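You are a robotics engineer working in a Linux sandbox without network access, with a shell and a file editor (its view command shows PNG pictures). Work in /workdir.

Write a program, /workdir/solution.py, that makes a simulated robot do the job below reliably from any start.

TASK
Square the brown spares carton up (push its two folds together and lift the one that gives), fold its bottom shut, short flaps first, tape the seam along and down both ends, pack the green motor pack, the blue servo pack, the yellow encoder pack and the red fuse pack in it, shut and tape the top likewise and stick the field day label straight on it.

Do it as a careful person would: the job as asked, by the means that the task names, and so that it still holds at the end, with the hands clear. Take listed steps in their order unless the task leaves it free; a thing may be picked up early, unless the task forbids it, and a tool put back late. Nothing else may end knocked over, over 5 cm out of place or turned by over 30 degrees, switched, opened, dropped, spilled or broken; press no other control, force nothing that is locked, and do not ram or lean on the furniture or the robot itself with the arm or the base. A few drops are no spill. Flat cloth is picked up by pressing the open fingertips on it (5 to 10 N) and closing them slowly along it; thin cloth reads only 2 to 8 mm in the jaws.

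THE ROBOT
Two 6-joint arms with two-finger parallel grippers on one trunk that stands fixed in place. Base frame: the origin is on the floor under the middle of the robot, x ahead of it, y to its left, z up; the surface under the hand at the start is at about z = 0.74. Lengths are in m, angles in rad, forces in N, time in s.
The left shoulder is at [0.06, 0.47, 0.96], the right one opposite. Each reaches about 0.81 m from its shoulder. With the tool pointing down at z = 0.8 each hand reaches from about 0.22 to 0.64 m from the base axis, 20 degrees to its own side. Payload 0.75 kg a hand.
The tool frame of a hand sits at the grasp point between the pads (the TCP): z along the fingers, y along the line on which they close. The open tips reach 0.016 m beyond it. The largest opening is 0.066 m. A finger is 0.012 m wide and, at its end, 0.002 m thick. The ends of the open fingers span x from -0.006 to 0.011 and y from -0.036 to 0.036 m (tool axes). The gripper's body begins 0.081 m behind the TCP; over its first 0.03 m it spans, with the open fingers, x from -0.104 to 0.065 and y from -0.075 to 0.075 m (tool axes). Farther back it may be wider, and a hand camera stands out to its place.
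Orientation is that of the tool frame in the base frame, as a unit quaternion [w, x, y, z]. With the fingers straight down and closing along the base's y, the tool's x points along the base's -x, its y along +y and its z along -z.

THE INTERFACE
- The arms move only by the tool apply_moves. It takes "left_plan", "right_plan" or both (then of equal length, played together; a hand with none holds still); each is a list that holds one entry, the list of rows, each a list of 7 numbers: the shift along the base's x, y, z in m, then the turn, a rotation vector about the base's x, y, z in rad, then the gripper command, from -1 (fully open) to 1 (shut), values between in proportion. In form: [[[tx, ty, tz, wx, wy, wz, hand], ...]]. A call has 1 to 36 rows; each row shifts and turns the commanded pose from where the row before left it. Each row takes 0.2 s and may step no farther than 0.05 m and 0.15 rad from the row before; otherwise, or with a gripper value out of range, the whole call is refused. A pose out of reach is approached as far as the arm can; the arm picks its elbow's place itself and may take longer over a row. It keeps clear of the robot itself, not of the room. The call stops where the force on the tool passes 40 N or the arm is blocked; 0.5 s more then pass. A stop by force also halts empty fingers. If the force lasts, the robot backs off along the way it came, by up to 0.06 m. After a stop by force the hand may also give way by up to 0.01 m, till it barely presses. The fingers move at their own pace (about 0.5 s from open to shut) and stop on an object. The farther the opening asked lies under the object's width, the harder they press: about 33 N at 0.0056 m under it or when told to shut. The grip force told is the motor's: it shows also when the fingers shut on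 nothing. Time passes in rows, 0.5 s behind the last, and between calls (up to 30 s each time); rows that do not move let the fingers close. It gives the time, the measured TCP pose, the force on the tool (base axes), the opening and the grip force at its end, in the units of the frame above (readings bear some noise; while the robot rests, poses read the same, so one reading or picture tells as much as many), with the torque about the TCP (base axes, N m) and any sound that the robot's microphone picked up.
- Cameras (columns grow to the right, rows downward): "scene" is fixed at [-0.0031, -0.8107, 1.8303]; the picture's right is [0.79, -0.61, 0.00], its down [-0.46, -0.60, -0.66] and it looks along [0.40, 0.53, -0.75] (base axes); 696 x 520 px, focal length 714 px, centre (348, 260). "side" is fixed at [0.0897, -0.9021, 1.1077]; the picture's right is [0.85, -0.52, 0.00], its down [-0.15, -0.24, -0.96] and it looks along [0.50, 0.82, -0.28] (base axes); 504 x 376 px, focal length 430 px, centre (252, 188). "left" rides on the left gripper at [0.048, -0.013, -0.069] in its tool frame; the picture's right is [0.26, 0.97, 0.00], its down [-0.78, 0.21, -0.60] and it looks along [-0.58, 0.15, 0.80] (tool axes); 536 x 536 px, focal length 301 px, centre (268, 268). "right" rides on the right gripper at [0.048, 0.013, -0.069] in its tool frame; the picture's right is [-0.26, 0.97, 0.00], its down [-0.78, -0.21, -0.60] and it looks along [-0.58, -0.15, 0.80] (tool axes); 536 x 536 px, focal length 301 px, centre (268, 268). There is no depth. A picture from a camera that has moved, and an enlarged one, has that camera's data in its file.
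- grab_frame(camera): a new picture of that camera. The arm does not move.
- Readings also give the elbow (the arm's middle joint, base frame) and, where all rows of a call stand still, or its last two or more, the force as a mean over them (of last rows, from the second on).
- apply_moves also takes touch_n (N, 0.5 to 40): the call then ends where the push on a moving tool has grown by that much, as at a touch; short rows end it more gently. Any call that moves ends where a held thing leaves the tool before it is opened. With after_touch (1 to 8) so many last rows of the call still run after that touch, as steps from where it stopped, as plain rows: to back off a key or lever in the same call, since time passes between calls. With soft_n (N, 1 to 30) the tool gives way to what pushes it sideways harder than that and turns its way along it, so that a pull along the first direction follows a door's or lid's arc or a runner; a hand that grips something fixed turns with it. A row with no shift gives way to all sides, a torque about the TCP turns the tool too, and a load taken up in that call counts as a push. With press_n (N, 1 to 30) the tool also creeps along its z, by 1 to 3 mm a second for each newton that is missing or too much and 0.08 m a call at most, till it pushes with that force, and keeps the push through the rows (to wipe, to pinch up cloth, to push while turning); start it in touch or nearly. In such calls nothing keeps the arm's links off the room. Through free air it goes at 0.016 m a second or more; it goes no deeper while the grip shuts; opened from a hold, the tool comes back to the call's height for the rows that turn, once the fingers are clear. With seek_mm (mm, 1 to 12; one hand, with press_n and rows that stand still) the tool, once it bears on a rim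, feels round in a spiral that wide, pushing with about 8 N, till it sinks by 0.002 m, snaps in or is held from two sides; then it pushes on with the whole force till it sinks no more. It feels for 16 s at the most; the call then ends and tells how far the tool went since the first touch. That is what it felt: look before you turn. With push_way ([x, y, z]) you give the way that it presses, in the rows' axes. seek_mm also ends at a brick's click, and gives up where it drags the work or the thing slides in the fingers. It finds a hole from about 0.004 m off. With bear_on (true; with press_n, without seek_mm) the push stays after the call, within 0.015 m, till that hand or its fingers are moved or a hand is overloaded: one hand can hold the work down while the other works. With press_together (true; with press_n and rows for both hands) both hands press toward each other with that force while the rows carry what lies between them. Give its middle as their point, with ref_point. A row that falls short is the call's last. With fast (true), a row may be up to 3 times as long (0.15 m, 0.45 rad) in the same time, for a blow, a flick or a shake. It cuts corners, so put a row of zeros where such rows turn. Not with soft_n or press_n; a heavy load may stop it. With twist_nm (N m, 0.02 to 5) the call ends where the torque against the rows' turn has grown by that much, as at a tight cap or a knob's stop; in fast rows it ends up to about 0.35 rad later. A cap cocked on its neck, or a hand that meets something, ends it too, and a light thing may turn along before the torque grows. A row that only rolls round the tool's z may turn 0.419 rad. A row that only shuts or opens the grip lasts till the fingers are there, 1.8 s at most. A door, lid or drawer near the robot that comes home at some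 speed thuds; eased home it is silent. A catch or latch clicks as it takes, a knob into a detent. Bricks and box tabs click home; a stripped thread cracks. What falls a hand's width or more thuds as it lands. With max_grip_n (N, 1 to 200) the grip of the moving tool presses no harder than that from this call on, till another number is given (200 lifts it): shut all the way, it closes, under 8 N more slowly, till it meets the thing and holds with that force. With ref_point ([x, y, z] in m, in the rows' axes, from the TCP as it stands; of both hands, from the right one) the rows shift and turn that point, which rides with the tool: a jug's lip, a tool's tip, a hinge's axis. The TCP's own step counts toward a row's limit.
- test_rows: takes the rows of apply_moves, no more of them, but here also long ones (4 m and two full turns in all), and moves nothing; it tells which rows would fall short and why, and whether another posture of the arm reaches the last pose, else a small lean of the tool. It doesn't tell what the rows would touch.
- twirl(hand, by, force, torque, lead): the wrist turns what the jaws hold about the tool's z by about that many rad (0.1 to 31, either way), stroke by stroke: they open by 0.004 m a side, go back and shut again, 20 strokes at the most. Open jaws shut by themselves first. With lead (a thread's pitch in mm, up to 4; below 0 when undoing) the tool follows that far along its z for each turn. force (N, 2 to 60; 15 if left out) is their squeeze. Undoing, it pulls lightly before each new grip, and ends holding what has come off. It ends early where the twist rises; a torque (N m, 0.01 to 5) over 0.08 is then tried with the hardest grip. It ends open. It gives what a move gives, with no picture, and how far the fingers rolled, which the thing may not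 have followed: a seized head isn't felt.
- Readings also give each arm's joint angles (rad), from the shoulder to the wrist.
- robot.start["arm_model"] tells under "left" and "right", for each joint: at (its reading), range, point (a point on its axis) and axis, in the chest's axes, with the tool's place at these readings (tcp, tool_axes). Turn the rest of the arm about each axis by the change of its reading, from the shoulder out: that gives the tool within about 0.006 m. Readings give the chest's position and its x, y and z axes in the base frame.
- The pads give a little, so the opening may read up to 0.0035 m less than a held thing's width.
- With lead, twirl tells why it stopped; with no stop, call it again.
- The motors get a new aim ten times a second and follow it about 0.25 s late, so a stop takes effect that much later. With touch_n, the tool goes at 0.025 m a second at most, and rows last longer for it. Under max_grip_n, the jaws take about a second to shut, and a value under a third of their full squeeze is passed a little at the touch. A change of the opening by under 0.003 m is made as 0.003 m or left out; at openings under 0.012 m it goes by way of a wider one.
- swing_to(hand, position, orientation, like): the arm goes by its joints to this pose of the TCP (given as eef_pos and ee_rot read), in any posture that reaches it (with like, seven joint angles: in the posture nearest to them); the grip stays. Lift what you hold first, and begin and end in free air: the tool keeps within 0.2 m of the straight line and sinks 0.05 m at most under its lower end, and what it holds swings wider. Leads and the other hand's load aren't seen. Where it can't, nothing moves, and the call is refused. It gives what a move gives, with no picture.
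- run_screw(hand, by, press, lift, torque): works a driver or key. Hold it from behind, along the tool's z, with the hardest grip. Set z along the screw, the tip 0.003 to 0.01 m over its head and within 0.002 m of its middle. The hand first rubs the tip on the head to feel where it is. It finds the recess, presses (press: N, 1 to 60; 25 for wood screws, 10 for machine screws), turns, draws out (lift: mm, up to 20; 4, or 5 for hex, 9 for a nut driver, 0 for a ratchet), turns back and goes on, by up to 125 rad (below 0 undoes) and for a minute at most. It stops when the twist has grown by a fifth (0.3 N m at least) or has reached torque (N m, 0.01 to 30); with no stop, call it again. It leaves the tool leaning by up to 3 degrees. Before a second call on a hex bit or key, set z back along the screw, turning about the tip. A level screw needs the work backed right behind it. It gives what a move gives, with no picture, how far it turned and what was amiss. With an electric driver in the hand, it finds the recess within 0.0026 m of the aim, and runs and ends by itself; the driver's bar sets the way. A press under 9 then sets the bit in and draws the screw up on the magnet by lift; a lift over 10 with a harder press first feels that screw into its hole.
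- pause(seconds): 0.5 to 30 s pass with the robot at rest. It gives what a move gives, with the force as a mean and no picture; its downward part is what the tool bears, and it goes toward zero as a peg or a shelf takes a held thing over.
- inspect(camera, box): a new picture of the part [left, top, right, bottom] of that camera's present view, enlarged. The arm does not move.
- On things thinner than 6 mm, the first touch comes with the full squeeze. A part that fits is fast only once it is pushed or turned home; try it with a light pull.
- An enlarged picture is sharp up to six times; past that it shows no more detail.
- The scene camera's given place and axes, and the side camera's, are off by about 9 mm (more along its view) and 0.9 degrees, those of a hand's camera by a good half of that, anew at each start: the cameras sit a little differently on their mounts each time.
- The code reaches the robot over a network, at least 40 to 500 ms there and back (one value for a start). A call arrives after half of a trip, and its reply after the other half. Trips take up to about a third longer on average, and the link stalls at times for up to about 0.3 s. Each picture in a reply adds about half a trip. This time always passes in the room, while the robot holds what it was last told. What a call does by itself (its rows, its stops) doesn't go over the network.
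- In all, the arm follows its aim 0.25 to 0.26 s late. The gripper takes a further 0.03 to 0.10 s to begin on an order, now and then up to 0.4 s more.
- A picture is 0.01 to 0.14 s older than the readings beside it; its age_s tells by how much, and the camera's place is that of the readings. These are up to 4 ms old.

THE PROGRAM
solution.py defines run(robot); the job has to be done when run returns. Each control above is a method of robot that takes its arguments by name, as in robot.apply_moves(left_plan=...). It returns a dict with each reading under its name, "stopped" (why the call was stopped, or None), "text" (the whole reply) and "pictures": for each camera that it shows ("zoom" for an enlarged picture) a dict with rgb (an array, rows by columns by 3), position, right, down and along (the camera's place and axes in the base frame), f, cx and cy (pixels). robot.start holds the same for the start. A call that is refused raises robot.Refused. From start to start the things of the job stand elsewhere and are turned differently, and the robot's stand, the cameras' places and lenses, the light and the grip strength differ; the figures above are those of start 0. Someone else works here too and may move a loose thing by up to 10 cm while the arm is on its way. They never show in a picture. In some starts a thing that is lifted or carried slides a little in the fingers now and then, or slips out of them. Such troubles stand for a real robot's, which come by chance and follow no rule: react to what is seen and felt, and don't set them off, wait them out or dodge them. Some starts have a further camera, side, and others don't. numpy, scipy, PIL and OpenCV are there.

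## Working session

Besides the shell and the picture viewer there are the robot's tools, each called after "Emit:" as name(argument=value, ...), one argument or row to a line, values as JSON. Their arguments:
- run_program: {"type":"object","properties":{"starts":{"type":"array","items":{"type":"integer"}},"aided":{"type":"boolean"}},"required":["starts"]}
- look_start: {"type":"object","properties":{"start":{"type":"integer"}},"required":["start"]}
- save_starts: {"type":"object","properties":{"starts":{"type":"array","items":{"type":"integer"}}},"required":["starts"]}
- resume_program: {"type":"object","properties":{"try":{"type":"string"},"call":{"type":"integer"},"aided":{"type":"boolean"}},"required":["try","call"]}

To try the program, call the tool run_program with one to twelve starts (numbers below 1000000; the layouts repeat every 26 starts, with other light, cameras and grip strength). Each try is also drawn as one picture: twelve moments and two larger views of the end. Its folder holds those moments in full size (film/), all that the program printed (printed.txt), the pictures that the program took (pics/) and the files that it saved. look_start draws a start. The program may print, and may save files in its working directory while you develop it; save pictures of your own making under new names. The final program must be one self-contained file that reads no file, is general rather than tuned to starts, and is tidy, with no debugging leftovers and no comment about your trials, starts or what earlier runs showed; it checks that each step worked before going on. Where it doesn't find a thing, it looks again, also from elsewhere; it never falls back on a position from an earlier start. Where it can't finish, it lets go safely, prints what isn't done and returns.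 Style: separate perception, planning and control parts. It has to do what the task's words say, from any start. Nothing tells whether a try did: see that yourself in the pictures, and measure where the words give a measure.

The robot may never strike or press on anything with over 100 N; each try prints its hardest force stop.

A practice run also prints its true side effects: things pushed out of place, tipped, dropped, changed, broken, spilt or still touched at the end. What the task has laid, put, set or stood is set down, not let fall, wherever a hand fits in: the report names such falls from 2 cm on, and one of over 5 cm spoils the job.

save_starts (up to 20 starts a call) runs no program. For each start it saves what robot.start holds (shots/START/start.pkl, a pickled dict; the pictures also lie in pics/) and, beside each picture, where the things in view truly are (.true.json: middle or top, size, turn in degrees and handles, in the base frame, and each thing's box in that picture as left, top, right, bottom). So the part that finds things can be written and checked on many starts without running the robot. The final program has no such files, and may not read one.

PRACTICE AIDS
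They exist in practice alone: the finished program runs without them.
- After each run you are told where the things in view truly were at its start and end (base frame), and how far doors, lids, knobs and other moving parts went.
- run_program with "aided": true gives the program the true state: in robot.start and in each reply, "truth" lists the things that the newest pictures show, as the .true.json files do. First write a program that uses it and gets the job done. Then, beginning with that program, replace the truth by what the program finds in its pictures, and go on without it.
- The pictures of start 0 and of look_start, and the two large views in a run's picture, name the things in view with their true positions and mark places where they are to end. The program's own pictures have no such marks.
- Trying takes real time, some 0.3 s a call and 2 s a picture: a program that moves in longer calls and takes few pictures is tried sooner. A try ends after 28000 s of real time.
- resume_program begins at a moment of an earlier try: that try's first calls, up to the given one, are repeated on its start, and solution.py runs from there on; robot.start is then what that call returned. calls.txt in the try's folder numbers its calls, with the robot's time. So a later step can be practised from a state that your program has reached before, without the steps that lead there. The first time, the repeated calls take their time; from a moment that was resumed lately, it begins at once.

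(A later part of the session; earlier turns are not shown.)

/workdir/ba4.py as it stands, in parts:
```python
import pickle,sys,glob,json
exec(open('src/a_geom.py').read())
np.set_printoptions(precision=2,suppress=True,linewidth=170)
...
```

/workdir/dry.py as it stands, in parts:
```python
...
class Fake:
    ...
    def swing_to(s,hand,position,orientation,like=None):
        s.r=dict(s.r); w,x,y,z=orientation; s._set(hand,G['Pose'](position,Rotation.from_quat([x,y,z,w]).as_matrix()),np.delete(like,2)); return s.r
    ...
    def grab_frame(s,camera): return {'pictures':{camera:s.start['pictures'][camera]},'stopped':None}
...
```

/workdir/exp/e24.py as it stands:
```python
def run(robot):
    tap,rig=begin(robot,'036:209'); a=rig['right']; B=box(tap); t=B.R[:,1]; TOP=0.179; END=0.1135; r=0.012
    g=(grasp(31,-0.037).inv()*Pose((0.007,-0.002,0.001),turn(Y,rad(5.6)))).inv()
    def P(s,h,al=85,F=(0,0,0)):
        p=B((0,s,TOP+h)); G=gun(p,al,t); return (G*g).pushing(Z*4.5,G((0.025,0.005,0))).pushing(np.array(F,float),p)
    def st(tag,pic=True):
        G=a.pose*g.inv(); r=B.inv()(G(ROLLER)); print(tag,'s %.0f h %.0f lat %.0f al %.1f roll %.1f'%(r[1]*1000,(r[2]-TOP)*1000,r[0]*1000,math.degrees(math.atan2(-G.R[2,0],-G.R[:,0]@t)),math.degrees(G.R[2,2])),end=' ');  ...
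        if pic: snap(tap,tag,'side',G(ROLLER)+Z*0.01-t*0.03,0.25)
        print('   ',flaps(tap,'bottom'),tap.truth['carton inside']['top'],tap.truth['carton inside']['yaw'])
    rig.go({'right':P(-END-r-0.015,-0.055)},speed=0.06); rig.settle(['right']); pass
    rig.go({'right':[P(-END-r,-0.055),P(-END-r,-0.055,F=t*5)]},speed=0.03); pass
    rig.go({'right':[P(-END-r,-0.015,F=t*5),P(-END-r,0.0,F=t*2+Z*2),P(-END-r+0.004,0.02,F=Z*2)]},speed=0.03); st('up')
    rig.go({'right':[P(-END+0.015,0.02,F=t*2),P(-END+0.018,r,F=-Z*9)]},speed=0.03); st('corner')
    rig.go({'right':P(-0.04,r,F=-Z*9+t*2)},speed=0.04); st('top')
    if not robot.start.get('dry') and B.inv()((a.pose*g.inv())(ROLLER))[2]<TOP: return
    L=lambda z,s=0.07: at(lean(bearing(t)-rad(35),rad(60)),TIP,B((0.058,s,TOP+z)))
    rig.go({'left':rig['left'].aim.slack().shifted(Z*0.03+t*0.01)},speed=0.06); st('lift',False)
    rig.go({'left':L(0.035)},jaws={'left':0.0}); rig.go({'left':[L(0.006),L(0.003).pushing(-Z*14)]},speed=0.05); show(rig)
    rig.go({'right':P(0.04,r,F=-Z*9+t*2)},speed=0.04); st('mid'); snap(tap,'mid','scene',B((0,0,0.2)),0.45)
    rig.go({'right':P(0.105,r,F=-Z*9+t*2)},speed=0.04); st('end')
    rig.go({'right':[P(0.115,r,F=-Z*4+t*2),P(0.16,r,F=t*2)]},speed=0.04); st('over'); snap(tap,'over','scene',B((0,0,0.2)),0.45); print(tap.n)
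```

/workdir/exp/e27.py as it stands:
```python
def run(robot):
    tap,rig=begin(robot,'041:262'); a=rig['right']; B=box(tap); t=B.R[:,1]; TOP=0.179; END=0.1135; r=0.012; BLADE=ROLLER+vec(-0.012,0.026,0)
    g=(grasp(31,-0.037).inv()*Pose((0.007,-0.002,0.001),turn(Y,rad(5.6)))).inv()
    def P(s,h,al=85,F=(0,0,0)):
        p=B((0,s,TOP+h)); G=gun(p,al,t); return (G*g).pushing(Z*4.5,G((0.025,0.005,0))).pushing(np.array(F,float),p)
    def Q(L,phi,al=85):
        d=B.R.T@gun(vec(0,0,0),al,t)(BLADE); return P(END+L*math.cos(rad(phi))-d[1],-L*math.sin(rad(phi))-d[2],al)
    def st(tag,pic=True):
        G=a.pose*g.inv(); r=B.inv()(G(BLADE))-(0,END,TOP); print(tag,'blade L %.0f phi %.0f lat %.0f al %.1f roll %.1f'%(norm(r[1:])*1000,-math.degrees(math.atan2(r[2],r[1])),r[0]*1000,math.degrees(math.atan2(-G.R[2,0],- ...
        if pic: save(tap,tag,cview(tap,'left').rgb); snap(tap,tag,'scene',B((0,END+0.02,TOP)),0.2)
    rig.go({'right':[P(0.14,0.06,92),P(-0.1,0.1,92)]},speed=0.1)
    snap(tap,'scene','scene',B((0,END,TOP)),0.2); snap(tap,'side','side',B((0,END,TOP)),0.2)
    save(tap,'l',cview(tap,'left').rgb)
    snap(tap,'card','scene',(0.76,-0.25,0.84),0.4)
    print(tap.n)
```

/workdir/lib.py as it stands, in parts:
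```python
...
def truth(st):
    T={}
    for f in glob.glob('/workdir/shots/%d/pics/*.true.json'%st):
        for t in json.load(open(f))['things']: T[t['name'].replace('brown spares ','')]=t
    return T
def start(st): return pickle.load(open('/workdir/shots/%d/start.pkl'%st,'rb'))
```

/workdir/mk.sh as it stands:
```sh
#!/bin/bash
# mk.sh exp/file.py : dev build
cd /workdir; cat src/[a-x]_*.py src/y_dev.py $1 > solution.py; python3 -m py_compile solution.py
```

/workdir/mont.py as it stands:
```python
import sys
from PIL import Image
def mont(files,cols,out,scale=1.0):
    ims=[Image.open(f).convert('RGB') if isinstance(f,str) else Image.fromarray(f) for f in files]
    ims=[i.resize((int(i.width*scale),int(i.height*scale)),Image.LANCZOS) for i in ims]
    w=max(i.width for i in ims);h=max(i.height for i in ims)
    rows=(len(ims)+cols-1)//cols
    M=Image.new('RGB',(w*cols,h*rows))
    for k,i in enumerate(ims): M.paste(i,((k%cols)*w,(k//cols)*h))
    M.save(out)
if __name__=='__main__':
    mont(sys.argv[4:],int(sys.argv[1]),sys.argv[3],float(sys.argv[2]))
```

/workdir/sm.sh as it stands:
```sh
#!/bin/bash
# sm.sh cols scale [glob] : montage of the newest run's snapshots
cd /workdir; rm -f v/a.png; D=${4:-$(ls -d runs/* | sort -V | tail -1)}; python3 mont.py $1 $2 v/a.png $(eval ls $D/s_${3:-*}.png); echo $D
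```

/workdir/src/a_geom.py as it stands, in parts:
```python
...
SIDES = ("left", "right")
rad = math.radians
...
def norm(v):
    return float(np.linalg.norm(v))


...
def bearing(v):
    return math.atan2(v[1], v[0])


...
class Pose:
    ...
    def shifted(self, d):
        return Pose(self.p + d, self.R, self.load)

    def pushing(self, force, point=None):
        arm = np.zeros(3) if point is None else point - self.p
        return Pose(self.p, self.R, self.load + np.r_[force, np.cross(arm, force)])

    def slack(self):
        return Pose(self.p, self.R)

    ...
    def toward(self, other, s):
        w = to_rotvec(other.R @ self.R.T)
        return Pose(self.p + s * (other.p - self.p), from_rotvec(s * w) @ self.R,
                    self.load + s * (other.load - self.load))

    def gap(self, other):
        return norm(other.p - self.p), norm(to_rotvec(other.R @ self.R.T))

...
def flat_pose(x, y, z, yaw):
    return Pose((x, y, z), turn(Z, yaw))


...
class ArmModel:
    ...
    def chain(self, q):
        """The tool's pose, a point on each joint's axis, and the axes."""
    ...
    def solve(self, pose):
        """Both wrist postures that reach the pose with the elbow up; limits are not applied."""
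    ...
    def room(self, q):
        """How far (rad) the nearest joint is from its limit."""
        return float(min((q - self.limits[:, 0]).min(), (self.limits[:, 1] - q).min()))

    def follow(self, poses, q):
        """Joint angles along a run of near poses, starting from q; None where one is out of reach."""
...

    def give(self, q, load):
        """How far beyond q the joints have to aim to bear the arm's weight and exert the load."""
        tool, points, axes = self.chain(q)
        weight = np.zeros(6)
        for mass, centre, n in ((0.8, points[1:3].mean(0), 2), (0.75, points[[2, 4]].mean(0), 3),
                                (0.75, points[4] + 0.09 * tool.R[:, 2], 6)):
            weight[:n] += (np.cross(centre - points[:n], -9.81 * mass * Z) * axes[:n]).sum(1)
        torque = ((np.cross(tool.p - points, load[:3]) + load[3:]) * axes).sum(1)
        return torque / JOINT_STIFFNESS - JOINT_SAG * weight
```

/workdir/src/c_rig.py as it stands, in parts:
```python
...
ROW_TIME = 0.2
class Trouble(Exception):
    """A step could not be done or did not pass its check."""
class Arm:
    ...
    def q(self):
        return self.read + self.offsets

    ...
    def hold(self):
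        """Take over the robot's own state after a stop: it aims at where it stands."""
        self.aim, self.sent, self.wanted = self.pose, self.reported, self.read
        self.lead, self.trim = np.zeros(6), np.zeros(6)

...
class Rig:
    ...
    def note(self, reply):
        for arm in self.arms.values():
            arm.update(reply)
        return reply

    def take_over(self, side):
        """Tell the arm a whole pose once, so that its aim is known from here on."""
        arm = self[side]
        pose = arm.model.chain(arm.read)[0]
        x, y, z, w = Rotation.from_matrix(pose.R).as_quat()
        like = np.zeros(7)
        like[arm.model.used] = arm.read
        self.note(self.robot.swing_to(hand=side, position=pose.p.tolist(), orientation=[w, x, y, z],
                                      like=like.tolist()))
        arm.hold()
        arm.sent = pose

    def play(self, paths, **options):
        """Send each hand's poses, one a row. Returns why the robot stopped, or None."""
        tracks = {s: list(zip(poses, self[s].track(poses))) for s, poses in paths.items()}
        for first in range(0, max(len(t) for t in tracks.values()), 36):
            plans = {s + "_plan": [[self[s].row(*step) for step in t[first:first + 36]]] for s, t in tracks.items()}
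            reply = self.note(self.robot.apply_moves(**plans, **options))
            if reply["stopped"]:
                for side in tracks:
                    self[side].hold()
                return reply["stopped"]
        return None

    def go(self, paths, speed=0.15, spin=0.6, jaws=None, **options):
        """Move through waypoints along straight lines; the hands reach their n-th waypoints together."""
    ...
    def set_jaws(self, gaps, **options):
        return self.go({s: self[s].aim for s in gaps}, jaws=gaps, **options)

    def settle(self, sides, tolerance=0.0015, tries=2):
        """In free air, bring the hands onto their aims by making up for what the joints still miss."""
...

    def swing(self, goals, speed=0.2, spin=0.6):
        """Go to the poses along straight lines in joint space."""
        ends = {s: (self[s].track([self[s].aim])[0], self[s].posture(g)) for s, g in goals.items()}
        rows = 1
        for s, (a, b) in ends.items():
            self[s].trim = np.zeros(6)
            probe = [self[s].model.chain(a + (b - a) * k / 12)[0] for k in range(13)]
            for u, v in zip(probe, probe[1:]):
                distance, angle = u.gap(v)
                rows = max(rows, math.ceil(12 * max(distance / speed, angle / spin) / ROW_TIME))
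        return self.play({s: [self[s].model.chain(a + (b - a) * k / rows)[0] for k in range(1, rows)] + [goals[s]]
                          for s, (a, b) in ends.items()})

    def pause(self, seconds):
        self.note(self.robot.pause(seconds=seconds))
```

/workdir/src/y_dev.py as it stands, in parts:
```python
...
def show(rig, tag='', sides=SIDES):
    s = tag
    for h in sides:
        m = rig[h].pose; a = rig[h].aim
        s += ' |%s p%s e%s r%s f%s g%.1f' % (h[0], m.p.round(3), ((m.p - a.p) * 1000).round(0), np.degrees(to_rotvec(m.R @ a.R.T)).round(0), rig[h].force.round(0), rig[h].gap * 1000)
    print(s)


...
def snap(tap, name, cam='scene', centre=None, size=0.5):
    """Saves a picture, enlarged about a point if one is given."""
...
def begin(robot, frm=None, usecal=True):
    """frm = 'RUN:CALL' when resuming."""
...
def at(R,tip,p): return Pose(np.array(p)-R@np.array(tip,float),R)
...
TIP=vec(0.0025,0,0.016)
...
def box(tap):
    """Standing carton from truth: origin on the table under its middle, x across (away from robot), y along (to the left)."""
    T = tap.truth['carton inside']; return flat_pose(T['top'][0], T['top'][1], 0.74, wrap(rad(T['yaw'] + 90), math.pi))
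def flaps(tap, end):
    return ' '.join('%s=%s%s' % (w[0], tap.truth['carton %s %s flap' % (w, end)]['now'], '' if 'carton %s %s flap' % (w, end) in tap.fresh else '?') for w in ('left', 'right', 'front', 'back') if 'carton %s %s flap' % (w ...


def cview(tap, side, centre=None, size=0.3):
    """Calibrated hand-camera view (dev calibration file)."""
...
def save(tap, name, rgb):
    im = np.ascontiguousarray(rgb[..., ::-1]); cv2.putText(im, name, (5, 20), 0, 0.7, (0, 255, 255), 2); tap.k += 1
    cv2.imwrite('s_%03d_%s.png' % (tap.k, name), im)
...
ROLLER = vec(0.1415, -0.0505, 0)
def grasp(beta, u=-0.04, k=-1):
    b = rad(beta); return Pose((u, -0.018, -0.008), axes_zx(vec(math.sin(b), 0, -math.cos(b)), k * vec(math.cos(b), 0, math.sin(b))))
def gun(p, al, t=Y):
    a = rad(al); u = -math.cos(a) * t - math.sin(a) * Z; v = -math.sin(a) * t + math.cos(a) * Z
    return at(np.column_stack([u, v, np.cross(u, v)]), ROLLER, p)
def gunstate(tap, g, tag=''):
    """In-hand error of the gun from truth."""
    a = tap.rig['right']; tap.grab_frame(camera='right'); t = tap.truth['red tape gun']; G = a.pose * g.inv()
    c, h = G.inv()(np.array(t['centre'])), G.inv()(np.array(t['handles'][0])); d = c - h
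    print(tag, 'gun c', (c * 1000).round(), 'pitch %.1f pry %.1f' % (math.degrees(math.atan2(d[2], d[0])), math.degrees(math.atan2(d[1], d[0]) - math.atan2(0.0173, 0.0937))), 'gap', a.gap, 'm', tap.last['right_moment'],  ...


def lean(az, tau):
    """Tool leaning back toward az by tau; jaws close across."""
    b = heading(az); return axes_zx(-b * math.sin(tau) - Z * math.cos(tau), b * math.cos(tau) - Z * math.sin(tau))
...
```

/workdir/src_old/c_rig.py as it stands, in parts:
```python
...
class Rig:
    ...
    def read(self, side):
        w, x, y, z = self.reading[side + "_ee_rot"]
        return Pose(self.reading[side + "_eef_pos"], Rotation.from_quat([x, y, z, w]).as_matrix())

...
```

```bash
cd /workdir; python3 - <<'EOF'
s=open('src/a_geom.py').read()
s=s.replace('''    def give(self, q, load):''','''    def rate(self, path):
        """The best wrist posture for a path: its margin (1 is ample, under 0 fails) and its first joint angles."""
        poses = [a.toward(b, k / n) for a, b in zip(path, path[1:])
                 for n in [1 + int(max(a.gap(b)[0] / 0.04, a.gap(b)[1] / 0.25))] for k in range(n)] + path[-1:]
        stretch = max(norm(p.p - self.hand * p.R[:, 2] - self.shoulder) for p in poses)
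        best = (-1.0, None)
        for first in self.solve(poses[0]):
            track = self.follow(poses, first)
            if track is not None:
                margin = min((min(self.room(q) for q in track) - 0.08) / 0.2, (np.abs(track[:, 4]).min() - 0.1) / 0.2,
                             (self.upper + self.fore - 0.005 - stretch) / 0.025)
                if margin > best[0]:
                    best = (margin, first)
        return best

    def give(self, q, load):''')
open('src/a_geom.py','w').write(s)
s=open('src/c_rig.py').read()
a=s.index('    def take_over'); b=s.index('    def play')
s=s[:a]+'''    def jump(self, side, q):
        """Let the robot go to these joint angles by its own way; its aim is known from then on."""
        arm = self[side]
        pose = arm.model.chain(q - arm.offsets)[0]
        x, y, z, w = Rotation.from_matrix(pose.R).as_quat()
        like = np.zeros(7)
        like[arm.model.used] = q - arm.offsets
        self.note(self.robot.swing_to(hand=side, position=pose.p.tolist(), orientation=[w, x, y, z],
                                      like=like.tolist()))
        arm.hold()
        arm.aim, arm.sent, arm.wanted = arm.model.chain(q)[0], pose, q - arm.offsets

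    def take_over(self, side):
        self.jump(side, self[side].q)

'''+s[b:]
a=s.index('    def swing'); b=s.index('    def pause')
s=s[:a]+'''    def swing(self, goals, speed=0.2, spin=0.6):
        """Go by the joints to a pose, or to the start of a path in a posture that suits the whole of it."""
        ends = {}
        for side, goal in goals.items():
            arm, path = self[side], goal if isinstance(goal, list) else [goal]
            here = arm.track([arm.aim])[0]
            margin, there = arm.model.rate(path, here)
            if margin < 0:
                raise Trouble("a move of the %s arm is out of reach" % side)
            arm.trim = np.zeros(6)
            if here[4] * there[4] < 0:
                self.jump(side, there)
                here = there
            ends[side] = here, there, path[0]
        rows = 1
        for side, (a, b, _) in ends.items():
            probe = [self[side].model.chain(a + (b - a) * k / 12)[0] for k in range(13)]
            for u, v in zip(probe, probe[1:]):
                distance, angle = u.gap(v)
                rows = max(rows, math.ceil(12 * max(distance / speed, angle / spin) / ROW_TIME))
        return self.play({s: [self[s].model.chain(a + (b - a) * k / rows)[0] for k in range(1, rows)] + [goal]
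                          for s, (a, b, goal) in ends.items()})

'''+s[b:]
open('src/c_rig.py','w').write(s)
s=open('src/a_geom.py').read()
s=s.replace("def rate(self, path):","def rate(self, path, now=None):").replace("""                if margin > best[0]:
                    best = (margin, first)
        return best""","""                kept = now is not None and margin > 0.3 and now[4] * first[4] > 0
                best = max(best, (kept, margin, first), key=lambda option: option[:2])
        return best[1:]""").replace("best = (-1.0, None)","best = (False, -1.0, None)")
open('src/a_geom.py','w').write(s)
EOF
cat > exp/e28.py <<'EOF'
def run(robot):
    tap,rig=begin(robot,'043:181'); sg={'left':1,'right':-1}; H=0.177; B=box(tap); dry=robot.start.get('dry')
    def st(tag):
        tap.grab_frame(camera='scene'); print(tag,flaps(tap,'bottom'),tap.truth['carton inside']['top'],tap.truth['carton inside']['yaw'],rig['left'].q.round(2),rig['right'].q.round(2),tap.n)
    def clamp(s,B,out,dz=0,F=0):
        e=B.R[:,1]*sg[s]; return at(lean(bearing(e),rad(80)),TIP,B((0,0,0.135+dz))+e*(0.1135+out)).pushing(-e*F)
    B2=flat_pose(0.43,-0.19,0.74,rad(30))
    rig.go({s:clamp(s,B,0.03,0.14) for s in SIDES})
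    rig.swing({s:[clamp(s,B,0.03,0.14),clamp(s,B,0),clamp(s,B2,0),clamp(s,B2,0.03,0.14)] for s in SIDES}); st('over')
    rig.go({s:clamp(s,B,0.02) for s in SIDES})
    rig.go({s:[clamp(s,B,0.003),clamp(s,B,0,0,7)] for s in SIDES},speed=0.05)
    rig.go({s:[clamp(s,B,0,0.02,7),clamp(s,B2,0,0.02,7),clamp(s,B2,0,-0.002,7)] for s in SIDES},speed=0.06,spin=0.3); st('moved')
    rig.go({s:[clamp(s,B2,0.02),clamp(s,B2,0.03,0.14)] for s in SIDES},speed=0.1); st('off')
    B=B2 if dry else box(tap); t=B.R[:,1]
    P=lambda z: at(lean(bearing(t)-rad(15),rad(55)),TIP,B((0,0.04,H+z)))
    rig.set_jaws({'left':0.066}); rig.swing({'left':[P(0.12),P(0)]})
    rig.go({'left':P(0.05)}); rig.go({'left':P(0.006).pushing(-Z*15)},speed=0.05); st('hold')
    a=rig['right']; G=flat_pose(0.544,-0.566,0.769,rad(10)); g=grasp(31,-0.037)
    rig.swing({'right':(G*g).shifted(Z*0.15)}); rig.set_jaws({'right':0.05}); rig.go({'right':(G*g).shifted(Z*0.04)}); rig.settle(['right'])
    rig.go({'right':G*g},speed=0.05); rig.set_jaws({'right':0})
    rig.go({'right':(G*g).shifted(Z*0.2)},speed=0.1); gunstate(tap,g,'up')
    rig.swing({'right':[gun(B((0,s,h)),al,t)*g for s,h,al in ((-0.17,0.14,60),(-0.12,0.2,60),(0,0.19,60),(0.125,0.19,30),(0.128,0.13,30))]},spin=0.4); gunstate(tap,g); st('gun')
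    snap(tap,'upright','scene',B((0,-0.1,0.2)),0.7); print(tap.n)
EOF
./mk.sh exp/e28.py; python3 dry.py 043:181 v | cut -c1-200
```

```text
over l=88.1? r=88.2? f=52.2? b=53.0? [0.401, -0.151, 0.911] -103.0 [ 0.58  0.6   1.31 -1.6  -1.19  1.22] [-0.11 -0.07  2.36  1.52  1.37 -2.31] 185
moved l=88.1? r=88.2? f=52.2? b=53.0? [0.401, -0.151, 0.911] -103.0 [ 1.07  0.71  1.71  0.03 -0.73 -0.02] [ 0.04  0.96  1.17  1.11  1.9  -2.29] 189
off l=88.1? r=88.2? f=52.2? b=53.0? [0.401, -0.151, 0.911] -103.0 [ 1.07  0.3   1.82  0.06 -0.43 -0.05] [-0.06  0.77  0.99  1.23  2.08 -1.95] 191
hold l=88.1? r=88.2? f=52.2? b=53.0? [0.401, -0.151, 0.911] -103.0 [ 0.98  0.85  1.06 -2.52 -0.5   2.37] [-0.06  0.77  0.99  1.23  2.08 -1.95] 196
up gun c [  -8.    9. -219.] pitch -1.3 pry 0.0 gap 0.0 m [-0.11, 0.02, 0.03] f [ 1.4 -0.4  2.5] stale 205
 gun c [353.  69.  99.] pitch -83.2 pry 40.2 gap 0.0 m [-0.11, 0.02, 0.03] f [ 1.4 -0.4  2.5] stale 208
gun l=88.1? r=88.2? f=52.2? b=53.0? [0.401, -0.151, 0.911] -103.0 [ 0.98  0.85  1.06 -2.52 -0.5   2.37] [ 0.52 -0.14  2.12 -1.41  0.25 -2.21] 209
210
dry ok, t=323
```

Emit:
resume_program(
  try="043_start25",
  call=181,
  aided=true,
)

```text
start 25: the program ran to its end; ended at 330 s after 29 calls; force stops 0; side effects: sp carton back bottom is still touched; sp carton front bottom is still touched; sp gun is still touched; picture: runs/045_start25/film.png
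truly, at the start (base frame, m): green motor pack middle [0.439, 0.077, 0.76], turned -136.0 degrees; brown spares carton inside top [0.475, -0.175, 0.818], turned -90.0 degrees; blue servo pack middle [0.533, 0.196, 0.757], turned -100.0 degrees; yellow encoder pack middle [0.448, 0.231, 0.759], turned -25.0 degrees; red fuse pack middle [0.541, 0.092, 0.752], turned -51.0 degrees; field day label middle [0.625, 0.07, 0.815], turned -90.0 degrees; brown spares carton left bottom flap middle [0.435, -0.14, 0.748], turned to 0.0 degrees (shut 90.0, open 0.0); brown spares carton front bottom flap middle [0.431, -0.175, 0.742], turned to 0.0 degrees (shut 90.0, open 0.0); brown spares carton left wall middle [0.52, -0.14, 0.748], turned to 2.0 degrees (shut 90.0, open 0.0); brown spares carton back bottom flap middle [0.431, -0.325, 0.751], turned to 0.0 degrees (shut 90.0, open 0.0); brown spares carton right bottom flap middle [0.435, -0.36, 0.744], turned to -0.0 degrees (shut 90.0, open 0.0); brown spares carton back wall middle [0.52, -0.325, 0.751], turned to 178.0 degrees (shut 90.0, open 0.0); brown spares carton left top flap middle [0.605, -0.14, 0.748], turned to 0.0 degrees (shut 90.0, open 0.0); brown spares carton front top flap middle [0.609, -0.175, 0.742], turned to 0.0 degrees (shut 90.0, open 0.0); brown spares carton right wall middle [0.52, -0.36, 0.744], turned to 2.0 degrees (shut 90.0, open 0.0)
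truly, at the end (base frame, m): brown spares carton middle [0.363, -0.224, 0.866], turned -60.0 degrees; green motor pack middle [0.42, 0.34, 0.76], turned -177.0 degrees; brown spares carton inside top [0.429, -0.185, 0.911], turned -60.0 degrees; blue servo pack middle [0.498, 0.378, 0.774], turned -173.0 degrees; yellow encoder pack middle [0.402, 0.409, 0.759], turned 1.0 degrees; red fuse pack middle [0.516, 0.284, 0.752], turned 6.0 degrees; field day label middle [0.625, 0.07, 0.815], turned -90.0 degrees; brown spares carton left bottom flap middle [0.392, -0.122, 0.913], turned to 90.0 degrees (shut 90.0, open 0.0); red tape gun middle [0.499, -0.308, 1.017], turned -50.0 degrees; brown spares carton front bottom flap middle [0.395, -0.205, 0.917], turned to 90.3 degrees (shut 90.0, open 0.0); brown spares carton back bottom flap middle [0.462, -0.166, 0.917], turned to 90.3 degrees (shut 90.0, open 0.0); brown spares carton left wall middle [0.372, -0.089, 0.866], turned to 89.9 degrees (shut 90.0, open 0.0); brown spares carton back wall middle [0.495, -0.147, 0.866], turned to 90.1 degrees (shut 90.0, open 0.0); brown spares carton right bottom flap middle [0.466, -0.249, 0.913], turned to 90.0 degrees (shut 90.0, open 0.0); brown spares carton right wall middle [0.486, -0.282, 0.866], turned to 89.9 degrees (shut 90.0, open 0.0); brown spares carton front top flap middle [0.363, -0.224, 0.778], turned to 1.2 degrees (shut 90.0, open 0.0)
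truly, parts that move: brown spares carton left bottom flap turns from 90 (shut) to 0 (open) degrees: 0 at the start, 0 to 90.5 on the way, 90 at the end; brown spares carton front bottom flap turns from 90 (shut) to 0 (open) degrees: 0 at the start, 0 to 90.3 on the way, 90.3 at the end; brown spares carton left wall turns from 90 (shut) to 0 (open) degrees: 2 at the start, 2 to 89.9 on the way, 89.9 at the end; brown spares carton back bottom flap turns from 90 (shut) to 0 (open) degrees: 0 at the start, 0 to 90.4 on the way, 90.3 at the end; brown spares carton right bottom flap turns from 90 (shut) to 0 (open) degrees: -0 at the start, -0 to 90.6 on the way, 90 at the end; brown spares carton back wall turns from 90 (shut) to 0 (open) degrees: 178 at the start, 90.1 to 178 on the way, 90.1 at the end; brown spares carton left top flap turns from 90 (shut) to 0 (open) degrees: 0 at the start, 0 to 0 on the way, -0 at the end; brown spares carton front top flap turns from 90 (shut) to 0 (open) degrees: 0 at the start, 0 to 3.5 on the way, 1.2 at the end
over l=88.1 r=88.2 f=52.2 b=53.0 [0.401, -0.151, 0.911] -103.0 [ 0.58  0.63  1.32 -1.61 -1.18  1.22] [-0.11 -0.05  2.37  1.52  1.37 -2.31] 185
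moved l=87.1 r=87.2 f=51.5 b=52.3 [0.43, -0.189, 0.911] -60.0 [ 1.07  0.71  1.74  0.03 -0.72 -0.02] [-0.01  0.97  1.17  1.12  1.9  -2.27] 189
off l=87.1 r=87.2 f=51.5 b=52.3 [0.429, -0.185, 0.911] -60.0 [ 1.07  0.34  1.84  0.06 -0.43 -0.05] [-0.05  0.81  1.    1.23  2.07 -1.94] 191
hold l=90.0 r=90.0 f=90.3 b=90.3 [0.429, -0.185, 0.911] -60.0 [ 0.98  0.79  1.05 -2.49 -0.46  2.34] [-0.05  0.8   0.99  1.23  2.08 -1.94] 196
up gun c [-1.  0. -7.] pitch -5.8 pry 0.1 gap 0.0218 m [-0.14, 0.18, -0.03] f [ 0.6 -0.5 -5.7]  205
 gun c [ 4. -3.  0.] pitch -6.1 pry -0.4 gap 0.0218 m [0.21, 0.11, -0.08] f [ 3.   3.1 -3.7]  208
gun l=90.0 r=90.0 f=90.3 b=90.3 [0.429, -0.185, 0.911] -60.0 [ 0.98  0.78  1.06 -2.49 -0.46  2.33] [ 0.54 -0.1   2.11 -1.35  0.28 -2.22] 209
210
```

```bash
cd /workdir; python3 - <<'EOF'
s=open('exp/e24.py').read()
head=s[:s.index("    rig.go({'right':P(-END-r-0.015")].replace('036:209','045:210').replace("if pic: snap(tap,tag,'side',G(ROLLER)+Z*0.01-t*0.03,0.25)","if pic: snap(tap,tag,'scene',G(ROLLER)+Z*0.03,0.4)")
head=head.replace("print('   ',flaps(tap,'bottom'),","print('   ',heard(),a.q.round(2),").replace("    def st(","    def heard(): return [l.split('heard: ')[1].split(';')[0] for l in open('log.txt').readlines()[-4:] if 'heard' in l]\n    def st(")
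open('exp/h30.py','w').write(head)
open('exp/e30.py','w').write(head+"""    A=60
    rig.go({'right':P(-END-r-0.015,-0.055,A)},speed=0.06); rig.settle(['right']); st('off',False)
    rig.go({'right':[P(-END-r,-0.055,A),P(-END-r,-0.055,A,F=t*5)]},speed=0.03)
    rig.go({'right':[P(-END-r,-0.015,A,F=t*5),P(-END-r,0.0,A,F=t*2+Z*2),P(-END-r+0.004,0.02,A,F=Z*2)]},speed=0.03); st('up',False)
    rig.go({'right':[P(-END+0.015,0.02,A,F=t*1),P(-END+0.018,r,A,F=-Z*8)]},speed=0.03); st('corner',False)
    rig.go({'right':P(-0.05,r,A,F=-Z*8)},speed=0.04); st('top')
    L=lambda z,s=0.03: at(lean(bearing(t)-rad(45),rad(55)),TIP,B((0.058,s,TOP+z)))
    rig.go({'left':rig['left'].aim.slack().shifted(Z*0.03+t*0.01)},speed=0.06)
    rig.go({'left':L(0.035)},jaws={'left':0.0}); rig.go({'left':[L(0.006),L(0.003).pushing(-Z*14)]},speed=0.05); show(rig)
    rig.go({'right':P(0.04,r,45,F=-Z*8)},speed=0.04); st('mid')
    rig.go({'right':P(0.098,r,30,F=-Z*8)},speed=0.04); st('end'); print(tap.n)
""")
EOF
./sm.sh 1 0.8
```

```text
runs/045_start25
```

```bash
cd /workdir; sed -i 's/Pose((0.007,-0.002,0.001),turn(Y,rad(5.6)))/Pose((0.005,-0.002,0.001),turn(Y,rad(6)))/' exp/e30.py exp/h30.py; ./mk.sh exp/e30.py; python3 dry.py 045:210
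```

```text
62.3 roll 3.2  gun c [61. 50. -8.] pitch -9.3 pry 0.5 gap 0.0 m [0.21, 0.11, -0.08] f [ 3.   3.1 -3.7] stale 219
    [] [ 0.79 -0.05  1.87 -0.89  0.7  -2.57] [0.429, -0.185, 0.911] -60.0
top s -42 h -12 lat -7 al 62.6 roll 2.1  gun c [89. 89. -7.] pitch -8.4 pry 0.7 gap 0.0 m [0.21, 0.11, -0.08] f [ 3.   3.1 -3.7] stale 221
    [] [ 0.92 -0.01  1.8  -0.94  0.8  -2.46] [0.429, -0.185, 0.911] -60.0

Traceback (most recent call last):
  File "/workdir/dry.py", line 48, in <module>
    with contextlib.redirect_stdout(buf if len(sys.argv)<3 else sys.stdout): G['run'](f)
  File "/workdir/solution.py", line 618, in run
    rig.go({'left':L(0.035)},jaws={'left':0.0}); rig.go({'left':[L(0.006),L(0.003).pushing(-Z*14)]},speed=0.05); show(rig)
  File "/workdir/solution.py", line 378, in go
    return self.play(steps, **options)
  File "/workdir/solution.py", line 350, in play
    tracks = {s: list(zip(poses, self[s].track(poses))) for s, poses in paths.items()}
  File "/workdir/solution.py", line 296, in track
    raise Trouble("a move of the %s arm is out of reach" % self.side)
<run_path>.Trouble: a move of the left arm is out of reach
```

```bash
cd /workdir; sed -i 's/L=lambda z,s=0.03: at(lean(bearing(t)-rad(45),rad(55))/L=lambda z,s=0.05: at(lean(bearing(t)-rad(38),rad(62))/' exp/e30.py; ./mk.sh exp/e30.py; python3 dry.py 045:210
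```

```text
dry ok, t=352
```

Emit:
resume_program(
  try="045_start25",
  call=210,
  aided=true,
)

```text
start 25: the program ran to its end; ended at 354 s after 21 calls; force stops 0; side effects: sp carton back bottom is still touched; sp gun is still touched; picture: runs/046_start25/film.png
truly, at the start (base frame, m): green motor pack middle [0.439, 0.077, 0.76], turned -136.0 degrees; brown spares carton inside top [0.475, -0.175, 0.818], turned -90.0 degrees; blue servo pack middle [0.533, 0.196, 0.757], turned -100.0 degrees; yellow encoder pack middle [0.448, 0.231, 0.759], turned -25.0 degrees; red fuse pack middle [0.541, 0.092, 0.752], turned -51.0 degrees; field day label middle [0.625, 0.07, 0.815], turned -90.0 degrees; brown spares carton left bottom flap middle [0.435, -0.14, 0.748], turned to 0.0 degrees (shut 90.0, open 0.0); brown spares carton front bottom flap middle [0.431, -0.175, 0.742], turned to 0.0 degrees (shut 90.0, open 0.0); brown spares carton left wall middle [0.52, -0.14, 0.748], turned to 2.0 degrees (shut 90.0, open 0.0); brown spares carton back bottom flap middle [0.431, -0.325, 0.751], turned to 0.0 degrees (shut 90.0, open 0.0); brown spares carton right bottom flap middle [0.435, -0.36, 0.744], turned to -0.0 degrees (shut 90.0, open 0.0); brown spares carton back wall middle [0.52, -0.325, 0.751], turned to 178.0 degrees (shut 90.0, open 0.0); brown spares carton left top flap middle [0.605, -0.14, 0.748], turned to 0.0 degrees (shut 90.0, open 0.0); brown spares carton front top flap middle [0.609, -0.175, 0.742], turned to 0.0 degrees (shut 90.0, open 0.0); brown spares carton right wall middle [0.52, -0.36, 0.744], turned to 2.0 degrees (shut 90.0, open 0.0)
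truly, at the end (base frame, m): brown spares carton middle [0.365, -0.222, 0.866], turned -57.0 degrees; green motor pack middle [0.42, 0.34, 0.76], turned -177.0 degrees; brown spares carton inside top [0.429, -0.18, 0.911], turned -57.0 degrees; blue servo pack middle [0.498, 0.378, 0.774], turned -173.0 degrees; yellow encoder pack middle [0.402, 0.409, 0.759], turned 1.0 degrees; field day label middle [0.625, 0.07, 0.815], turned -90.0 degrees; brown spares carton back bottom flap middle [0.461, -0.159, 0.917], turned to 90.4 degrees (shut 90.0, open 0.0); brown spares carton left bottom flap middle [0.389, -0.119, 0.912], turned to 91.1 degrees (shut 90.0, open 0.0); red tape gun middle [0.334, -0.016, 1.044], turned -60.0 degrees; brown spares carton back wall middle [0.493, -0.138, 0.866], turned to 90.1 degrees (shut 90.0, open 0.0); brown spares carton left wall middle [0.368, -0.087, 0.866], turned to 89.9 degrees (shut 90.0, open 0.0); brown spares carton front bottom flap middle [0.397, -0.201, 0.917], turned to 90.4 degrees (shut 90.0, open 0.0); brown spares carton right bottom flap middle [0.47, -0.242, 0.912], turned to 91.2 degrees (shut 90.0, open 0.0); brown spares carton back top flap middle [0.494, -0.138, 0.778], turned to -1.0 degrees (shut 90.0, open 0.0); brown spares carton right wall middle [0.491, -0.273, 0.866], turned to 89.9 degrees (shut 90.0, open 0.0); brown spares carton front top flap middle [0.366, -0.222, 0.778], turned to 1.7 degrees (shut 90.0, open 0.0)
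truly, parts that move: brown spares carton left bottom flap turns from 90 (shut) to 0 (open) degrees: 0 at the start, 0 to 91.1 on the way, 91.1 at the end; brown spares carton front bottom flap turns from 90 (shut) to 0 (open) degrees: 0 at the start, 0 to 90.4 on the way, 90.4 at the end; brown spares carton left wall turns from 90 (shut) to 0 (open) degrees: 2 at the start, 2 to 89.9 on the way, 89.9 at the end; brown spares carton back bottom flap turns from 90 (shut) to 0 (open) degrees: 0 at the start, 0 to 90.4 on the way, 90.4 at the end; brown spares carton right bottom flap turns from 90 (shut) to 0 (open) degrees: -0 at the start, -0 to 91.2 on the way, 91.2 at the end; brown spares carton back wall turns from 90 (shut) to 0 (open) degrees: 178 at the start, 90.1 to 178 on the way, 90.1 at the end; brown spares carton left top flap turns from 90 (shut) to 0 (open) degrees: 0 at the start, 0 to 0 on the way, -0 at the end; brown spares carton front top flap turns from 90 (shut) to 0 (open) degrees: 0 at the start, 0 to 3.5 on the way, 1.7 at the end
off s -144 h -56 lat -1 al 59.3 roll 0.5  gun c [-0. -1. -1.] pitch -0.1 pry -0.3 gap 0.0218 m [0.03, -0.12, -0.09] f [ 5.2  3.3 -5.5]  214
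    [] [ 0.66 -0.05  2.03 -1.16  0.46 -2.39] [0.429, -0.185, 0.911] -60.0
up s -120 h 23 lat 5 al 59.8 roll -0.6  gun c [ 0.  0. -2.] pitch -2.8 pry 1.6 gap 0.0221 m [0.2, 0.05, 0.07] f [ 1.3  0.6 -6.9]  217
    ['rip'] [ 0.72 -0.11  1.84 -0.85  0.63 -2.73] [0.431, -0.179, 0.911] -57.0
corner s -93 h 11 lat -0 al 59.1 roll 0.4  gun c [ 1. -0. -1.] pitch -1.4 pry 1.6 gap 0.0221 m [-0.5, -0.26, 0.0] f [ 1.   3.1 11.7]  219
    ['rip', 'rip'] [ 0.81 -0.08  1.84 -0.92  0.69 -2.63] [0.428, -0.181, 0.911] -57.0
top s -61 h 9 lat -3 al 57.3 roll 1.6  gun c [-0.  1. -2.] pitch -0.7 pry 2.0 gap 0.0221 m [-0.67, -0.46, 0.1] f [-0.7 -3.3  5.5]  221
    ['rip'] [ 0.92 -0.03  1.79 -0.97  0.8  -2.56] [0.427, -0.181, 0.911] -57.0
 |l p[ 0.456 -0.098  0.934] e[-0.  2.  2.] r[ 0.  0. -0.] f[-1.  1. 25.] g0.0 |r p[ 0.437 -0.17   1.101] e[ 2. -2. -5.] r[-3. -0.  1.] f[ 0. -2.  6.] g22.1
mid s 40 h 8 lat -1 al 45.7 roll 0.4  gun c [-0.  0. -1.] pitch -0.8 pry 2.1 gap 0.0221 m [-0.42, -0.18, 0.06] f [-0.6 -5.1  1.6]  227
    ['rip, rip, rip'] [ 1.26  0.27  1.51 -1.17  1.18 -2.4 ] [0.429, -0.18, 0.911] -57.0
end s 100 h 6 lat 1 al 31.7 roll 0.0  gun c [-1.  1. -1.] pitch -0.5 pry 2.2 gap 0.0221 m [-0.56, -0.27, 0.09] f [-0.4 -6.7  1.2]  230
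    ['rip, rip'] [ 1.42  0.61  1.17 -1.27  1.42 -2.52] [0.429, -0.18, 0.911] -57.0
231
```

```bash
cd /workdir; ./sm.sh 3 0.8
```

```text
runs/046_start25
```

View /workdir/v/a.png

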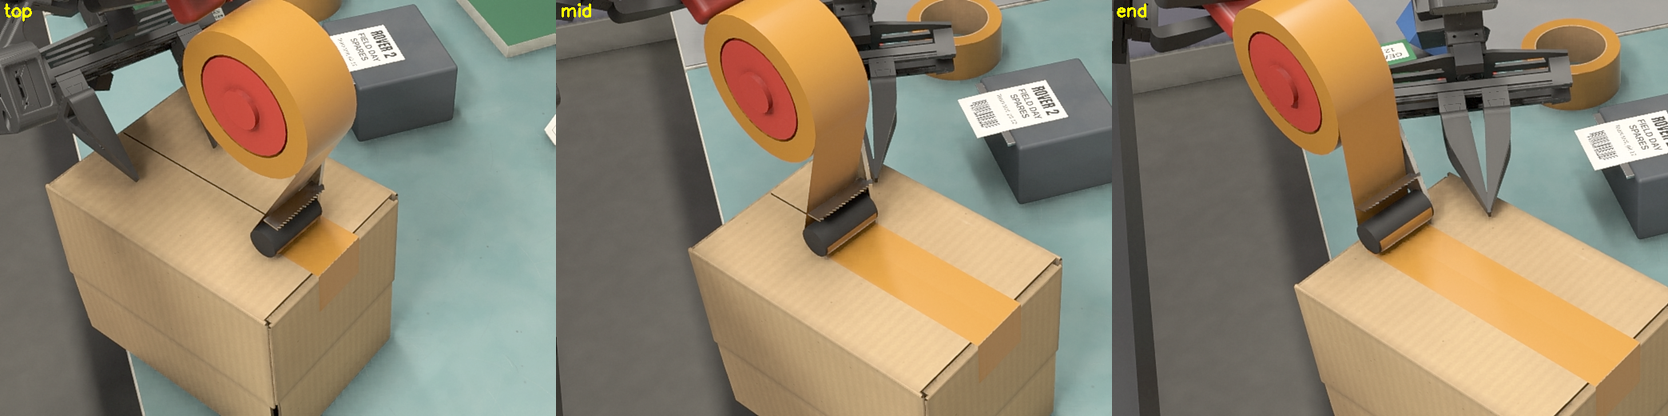

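```bash
cd /workdir; sed 's/045:210/046:231/' exp/h30.py > exp/e31.py; cat >> exp/e31.py <<'EOF'
    A=25; n=lambda b: t*math.sin(b)+Z*math.cos(b)
    rig.go({'right':[P(END+r*math.sin(b),r*math.cos(b)-0.002,A,F=-4*n(b)) for b in np.radians([0,30,60,90])]},speed=0.015); st('round',False)
    rig.go({'right':P(END+r,-0.025,A,F=-t*5)},speed=0.02); st('25',False)
    rig.go({'right':P(END+r,-0.05,A,F=-t*5)},speed=0.02); st('50')
    for al in (35,45,55):
        rig.go({'right':P(END+r,-0.05-(al-25)*0.0002,al,F=-t*3)},speed=0.02,spin=0.2); st('al%d'%al,False)
    rig.go({'right':P(END+r+0.01,-0.065,55)},speed=0.02); st('pull',False)
    rig.go({'right':P(END+r+0.025,-0.05,55)},speed=0.03); st('away')
    save(tap,'l',cview(tap,'left').rgb); print(tap.n)
EOF
./mk.sh exp/e31.py; python3 dry.py 046:231
```

```text
dry ok, t=371
```

Emit:
resume_program(
  try="046_start25",
  call=231,
  aided=true,
)

```text
start 25: the program ran to its end; ended at 373 s after 19 calls; force stops 0; side effects: sp carton back bottom is still touched; sp gun is still touched; picture: runs/047_start25/film.png
truly, at the start (base frame, m): green motor pack middle [0.439, 0.077, 0.76], turned -136.0 degrees; brown spares carton inside top [0.475, -0.175, 0.818], turned -90.0 degrees; blue servo pack middle [0.533, 0.196, 0.757], turned -100.0 degrees; yellow encoder pack middle [0.448, 0.231, 0.759], turned -25.0 degrees; red fuse pack middle [0.541, 0.092, 0.752], turned -51.0 degrees; field day label middle [0.625, 0.07, 0.815], turned -90.0 degrees; brown spares carton left bottom flap middle [0.435, -0.14, 0.748], turned to 0.0 degrees (shut 90.0, open 0.0); brown spares carton front bottom flap middle [0.431, -0.175, 0.742], turned to 0.0 degrees (shut 90.0, open 0.0);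 brown spares carton left wall middle [0.52, -0.14, 0.748], turned to 2.0 degrees (shut 90.0, open 0.0); brown spares carton back bottom flap middle [0.431, -0.325, 0.751], turned to 0.0 degrees (shut 90.0, open 0.0); brown spares carton right bottom flap middle [0.435, -0.36, 0.744], turned to -0.0 degrees (shut 90.0, open 0.0); brown spares carton back wall middle [0.52, -0.325, 0.751], turned to 178.0 degrees (shut 90.0, open 0.0); brown spares carton left top flap middle [0.605, -0.14, 0.748], turned to 0.0 degrees (shut 90.0, open 0.0); brown spares carton front top flap middle [0.609, -0.175, 0.742], turned to 0.0 degrees (shut 90.0, open 0.0); brown spares carton right wall middle [0.52, -0.36, 0.744], turned to 2.0 degrees (shut 90.0, open 0.0)
truly, at the end (base frame, m): brown spares carton middle [0.365, -0.222, 0.866], turned -57.0 degrees; green motor pack middle [0.42, 0.34, 0.76], turned -177.0 degrees; brown spares carton inside top [0.429, -0.18, 0.911], turned -57.0 degrees; blue servo pack middle [0.498, 0.378, 0.774], turned -173.0 degrees; yellow encoder pack middle [0.402, 0.409, 0.759], turned 1.0 degrees; red fuse pack middle [0.516, 0.284, 0.752], turned 6.0 degrees; field day label middle [0.625, 0.07, 0.815], turned -90.0 degrees; brown spares carton back bottom flap middle [0.462, -0.159, 0.917], turned to 90.4 degrees (shut 90.0, open 0.0); brown spares carton left bottom flap middle [0.389, -0.118, 0.912], turned to 90.9 degrees (shut 90.0, open 0.0); red tape gun middle [0.331, -0.026, 1.05], turned -67.0 degrees; brown spares carton back wall middle [0.494, -0.138, 0.866], turned to 90.1 degrees (shut 90.0, open 0.0); brown spares carton left wall middle [0.368, -0.086, 0.866], turned to 89.9 degrees (shut 90.0, open 0.0); brown spares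 carton front bottom flap middle [0.397, -0.201, 0.917], turned to 90.3 degrees (shut 90.0, open 0.0); brown spares carton right bottom flap middle [0.47, -0.241, 0.913], turned to 91.0 degrees (shut 90.0, open 0.0); brown spares carton back top flap middle [0.494, -0.137, 0.778], turned to -0.7 degrees (shut 90.0, open 0.0); brown spares carton left top flap middle [0.368, -0.087, 0.781], turned to -0.0 degrees (shut 90.0, open 0.0)
truly, parts that move: brown spares carton left bottom flap turns from 90 (shut) to 0 (open) degrees: 0 at the start, 0 to 91.1 on the way, 90.9 at the end; brown spares carton front bottom flap turns from 90 (shut) to 0 (open) degrees: 0 at the start, 0 to 90.4 on the way, 90.3 at the end; brown spares carton left wall turns from 90 (shut) to 0 (open) degrees: 2 at the start, 2 to 89.9 on the way, 89.9 at the end; brown spares carton back bottom flap turns from 90 (shut) to 0 (open) degrees: 0 at the start, 0 to 90.4 on the way, 90.4 at the end; brown spares carton right bottom flap turns from 90 (shut) to 0 (open) degrees: -0 at the start, -0 to 91.2 on the way, 91 at the end; brown spares carton back wall turns from 90 (shut) to 0 (open) degrees: 178 at the start, 90.1 to 178 on the way, 90.1 at the end; brown spares carton left top flap turns from 90 (shut) to 0 (open) degrees: 0 at the start, 0 to 0 on the way, -0 at the end; brown spares carton front top flap turns from 90 (shut) to 0 (open) degrees: 0 at the start, 0 to 3 on the way, 1.4 at the end
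round s 106 h 14 lat 0 al 23.1 roll -0.1  gun c [-1.  2. -0.] pitch -0.2 pry 1.1 gap 0.0218 m [0.25, 0.2, -0.08] f [-1.1  1.8 -2.5]  233
    ['rip'] [ 1.48  0.71  1.08 -1.34  1.5  -2.61] [0.429, -0.18, 0.911] -57.0
25 s 97 h 7 lat 2 al 19.5 roll 0.8  gun c [-1.  2.  1.] pitch -0.1 pry 1.1 gap 0.0218 m [-0.47, -0.33, -0.1] f [-0.8  1.   2.9]  235
    ['rip'] [ 1.47  0.73  1.12 -1.37  1.49 -2.61] [0.429, -0.18, 0.911] -57.0
50 s 92 h -6 lat 2 al 16.4 roll 2.0  gun c [-3.  4.  0.] pitch -0.1 pry 5.3 gap 0.0231 m [-0.89, -0.58, -0.07] f [-0.3  0.9  5.1]  237
    ['rip'] [ 1.47  0.76  1.14 -1.39  1.48 -2.61] [0.429, -0.18, 0.911] -57.0
al35 s 96 h -11 lat 5 al 26.6 roll 1.7  gun c [-4.  5.  0.] pitch 0.8 pry 7.6 gap 0.0239 m [-0.93, -0.75, -0.02] f [-0.5  6.6  4.8]  240
    [] [ 1.45  0.62  1.26 -1.32  1.37 -2.51] [0.429, -0.18, 0.911] -57.0
al45 s 92 h -11 lat 8 al 36.0 roll 1.1  gun c [-5.  7.  0.] pitch 1.3 pry 9.0 gap 0.0241 m [-0.96, -0.8, -0.01] f [0.1 6.2 6. ]  242
    [] [ 1.4   0.48  1.38 -1.26  1.25 -2.44] [0.429, -0.18, 0.911] -57.0
al55 s 86 h -14 lat 12 al 45.8 roll -0.0  gun c [-7.  8.  2.] pitch 4.0 pry 11.8 gap 0.0252 m [-1.01, -0.83, 0.09] f [0.3 6.1 8.6]  244
    ['rip'] [ 1.34  0.33  1.5  -1.2   1.11 -2.37] [0.429, -0.18, 0.911] -57.0
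pull s 109 h -31 lat 12 al 47.9 roll 0.1  gun c [-12.  12.   3.] pitch 9.5 pry 18.0 gap 0.0273 m [-1.18, -0.7, 0.09] f [ 0.1 -3.3  5.6]  246
    ['rip'] [ 1.36  0.37  1.48 -1.19  1.1  -2.33] [0.429, -0.18, 0.911] -57.0
away s 134 h -28 lat 7 al 51.0 roll -0.3  gun c [-12.  13.   3.] pitch 9.9 pry 18.9 gap 0.0275 m [-0.46, -0.27, 0.11] f [-0.6 -3.5  0.2]  248
    [] [ 1.38  0.4   1.4  -1.14  1.15 -2.32] [0.429, -0.18, 0.911] -57.0
250
```

```bash
cd /workdir; ./sm.sh 3 0.8
```

```text
runs/047_start25
```

View /workdir/v/a.png

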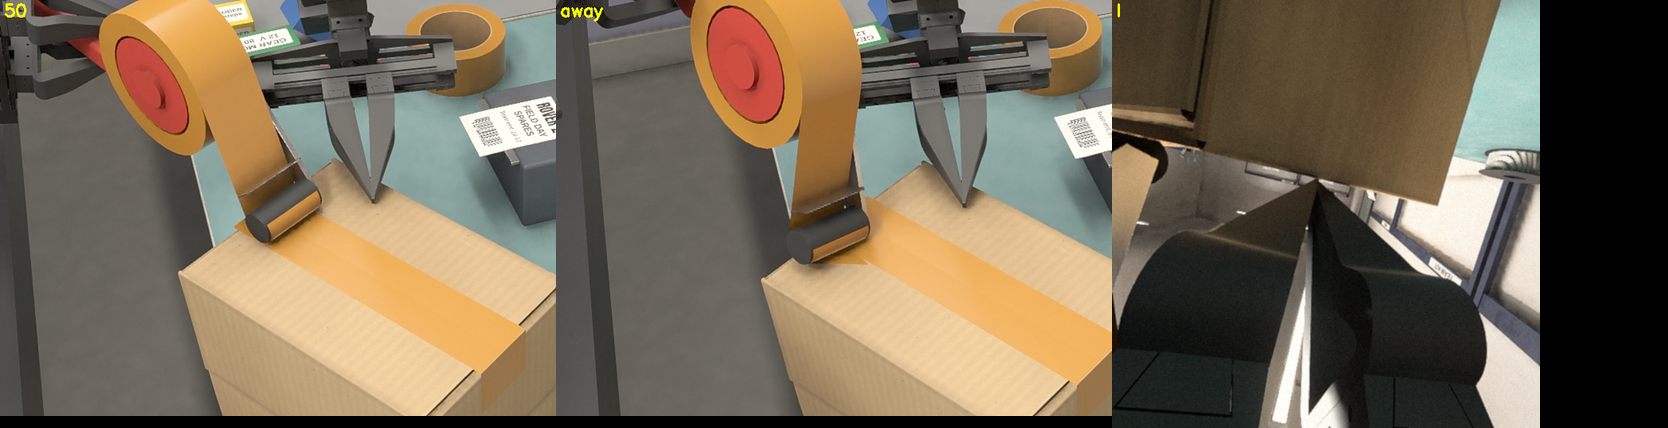

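```bash
cd /workdir; sed 's/045:210/046:231/' exp/h30.py > exp/e31.py; cat >> exp/e31.py <<'EOF'
    A=25
    rig.go({'right':[P(0.108,r,A,F=-Z*4),P(END+0.003,r-0.001,A,F=-Z*1),P(END+r+0.008,0.004,A),P(END+r+0.008,-0.008,A)]},speed=0.02); st('round',False)
    rig.settle(['right'],tries=1); st('settled',False)
    rig.go({'right':P(END+r,-0.008,A,F=-t*4)},speed=0.02); st('in',False)
    rig.go({'right':P(END+r,-0.05,A,F=-t*4)},speed=0.02); st('50')
    for al in (35,45,55):
        rig.go({'right':P(END+r,-0.05-(al-25)*0.0002,al,F=-t*3)},speed=0.02,spin=0.2); st('al%d'%al,False)
    rig.go({'right':P(END+r+0.01,-0.065,55)},speed=0.02); st('pull',False)
    rig.go({'right':P(END+r+0.025,-0.05,55)},speed=0.03); st('away')
    save(tap,'l',cview(tap,'left').rgb); print(tap.n)
EOF
./mk.sh exp/e31.py; python3 dry.py 046:231
```

```text
dry ok, t=371
```

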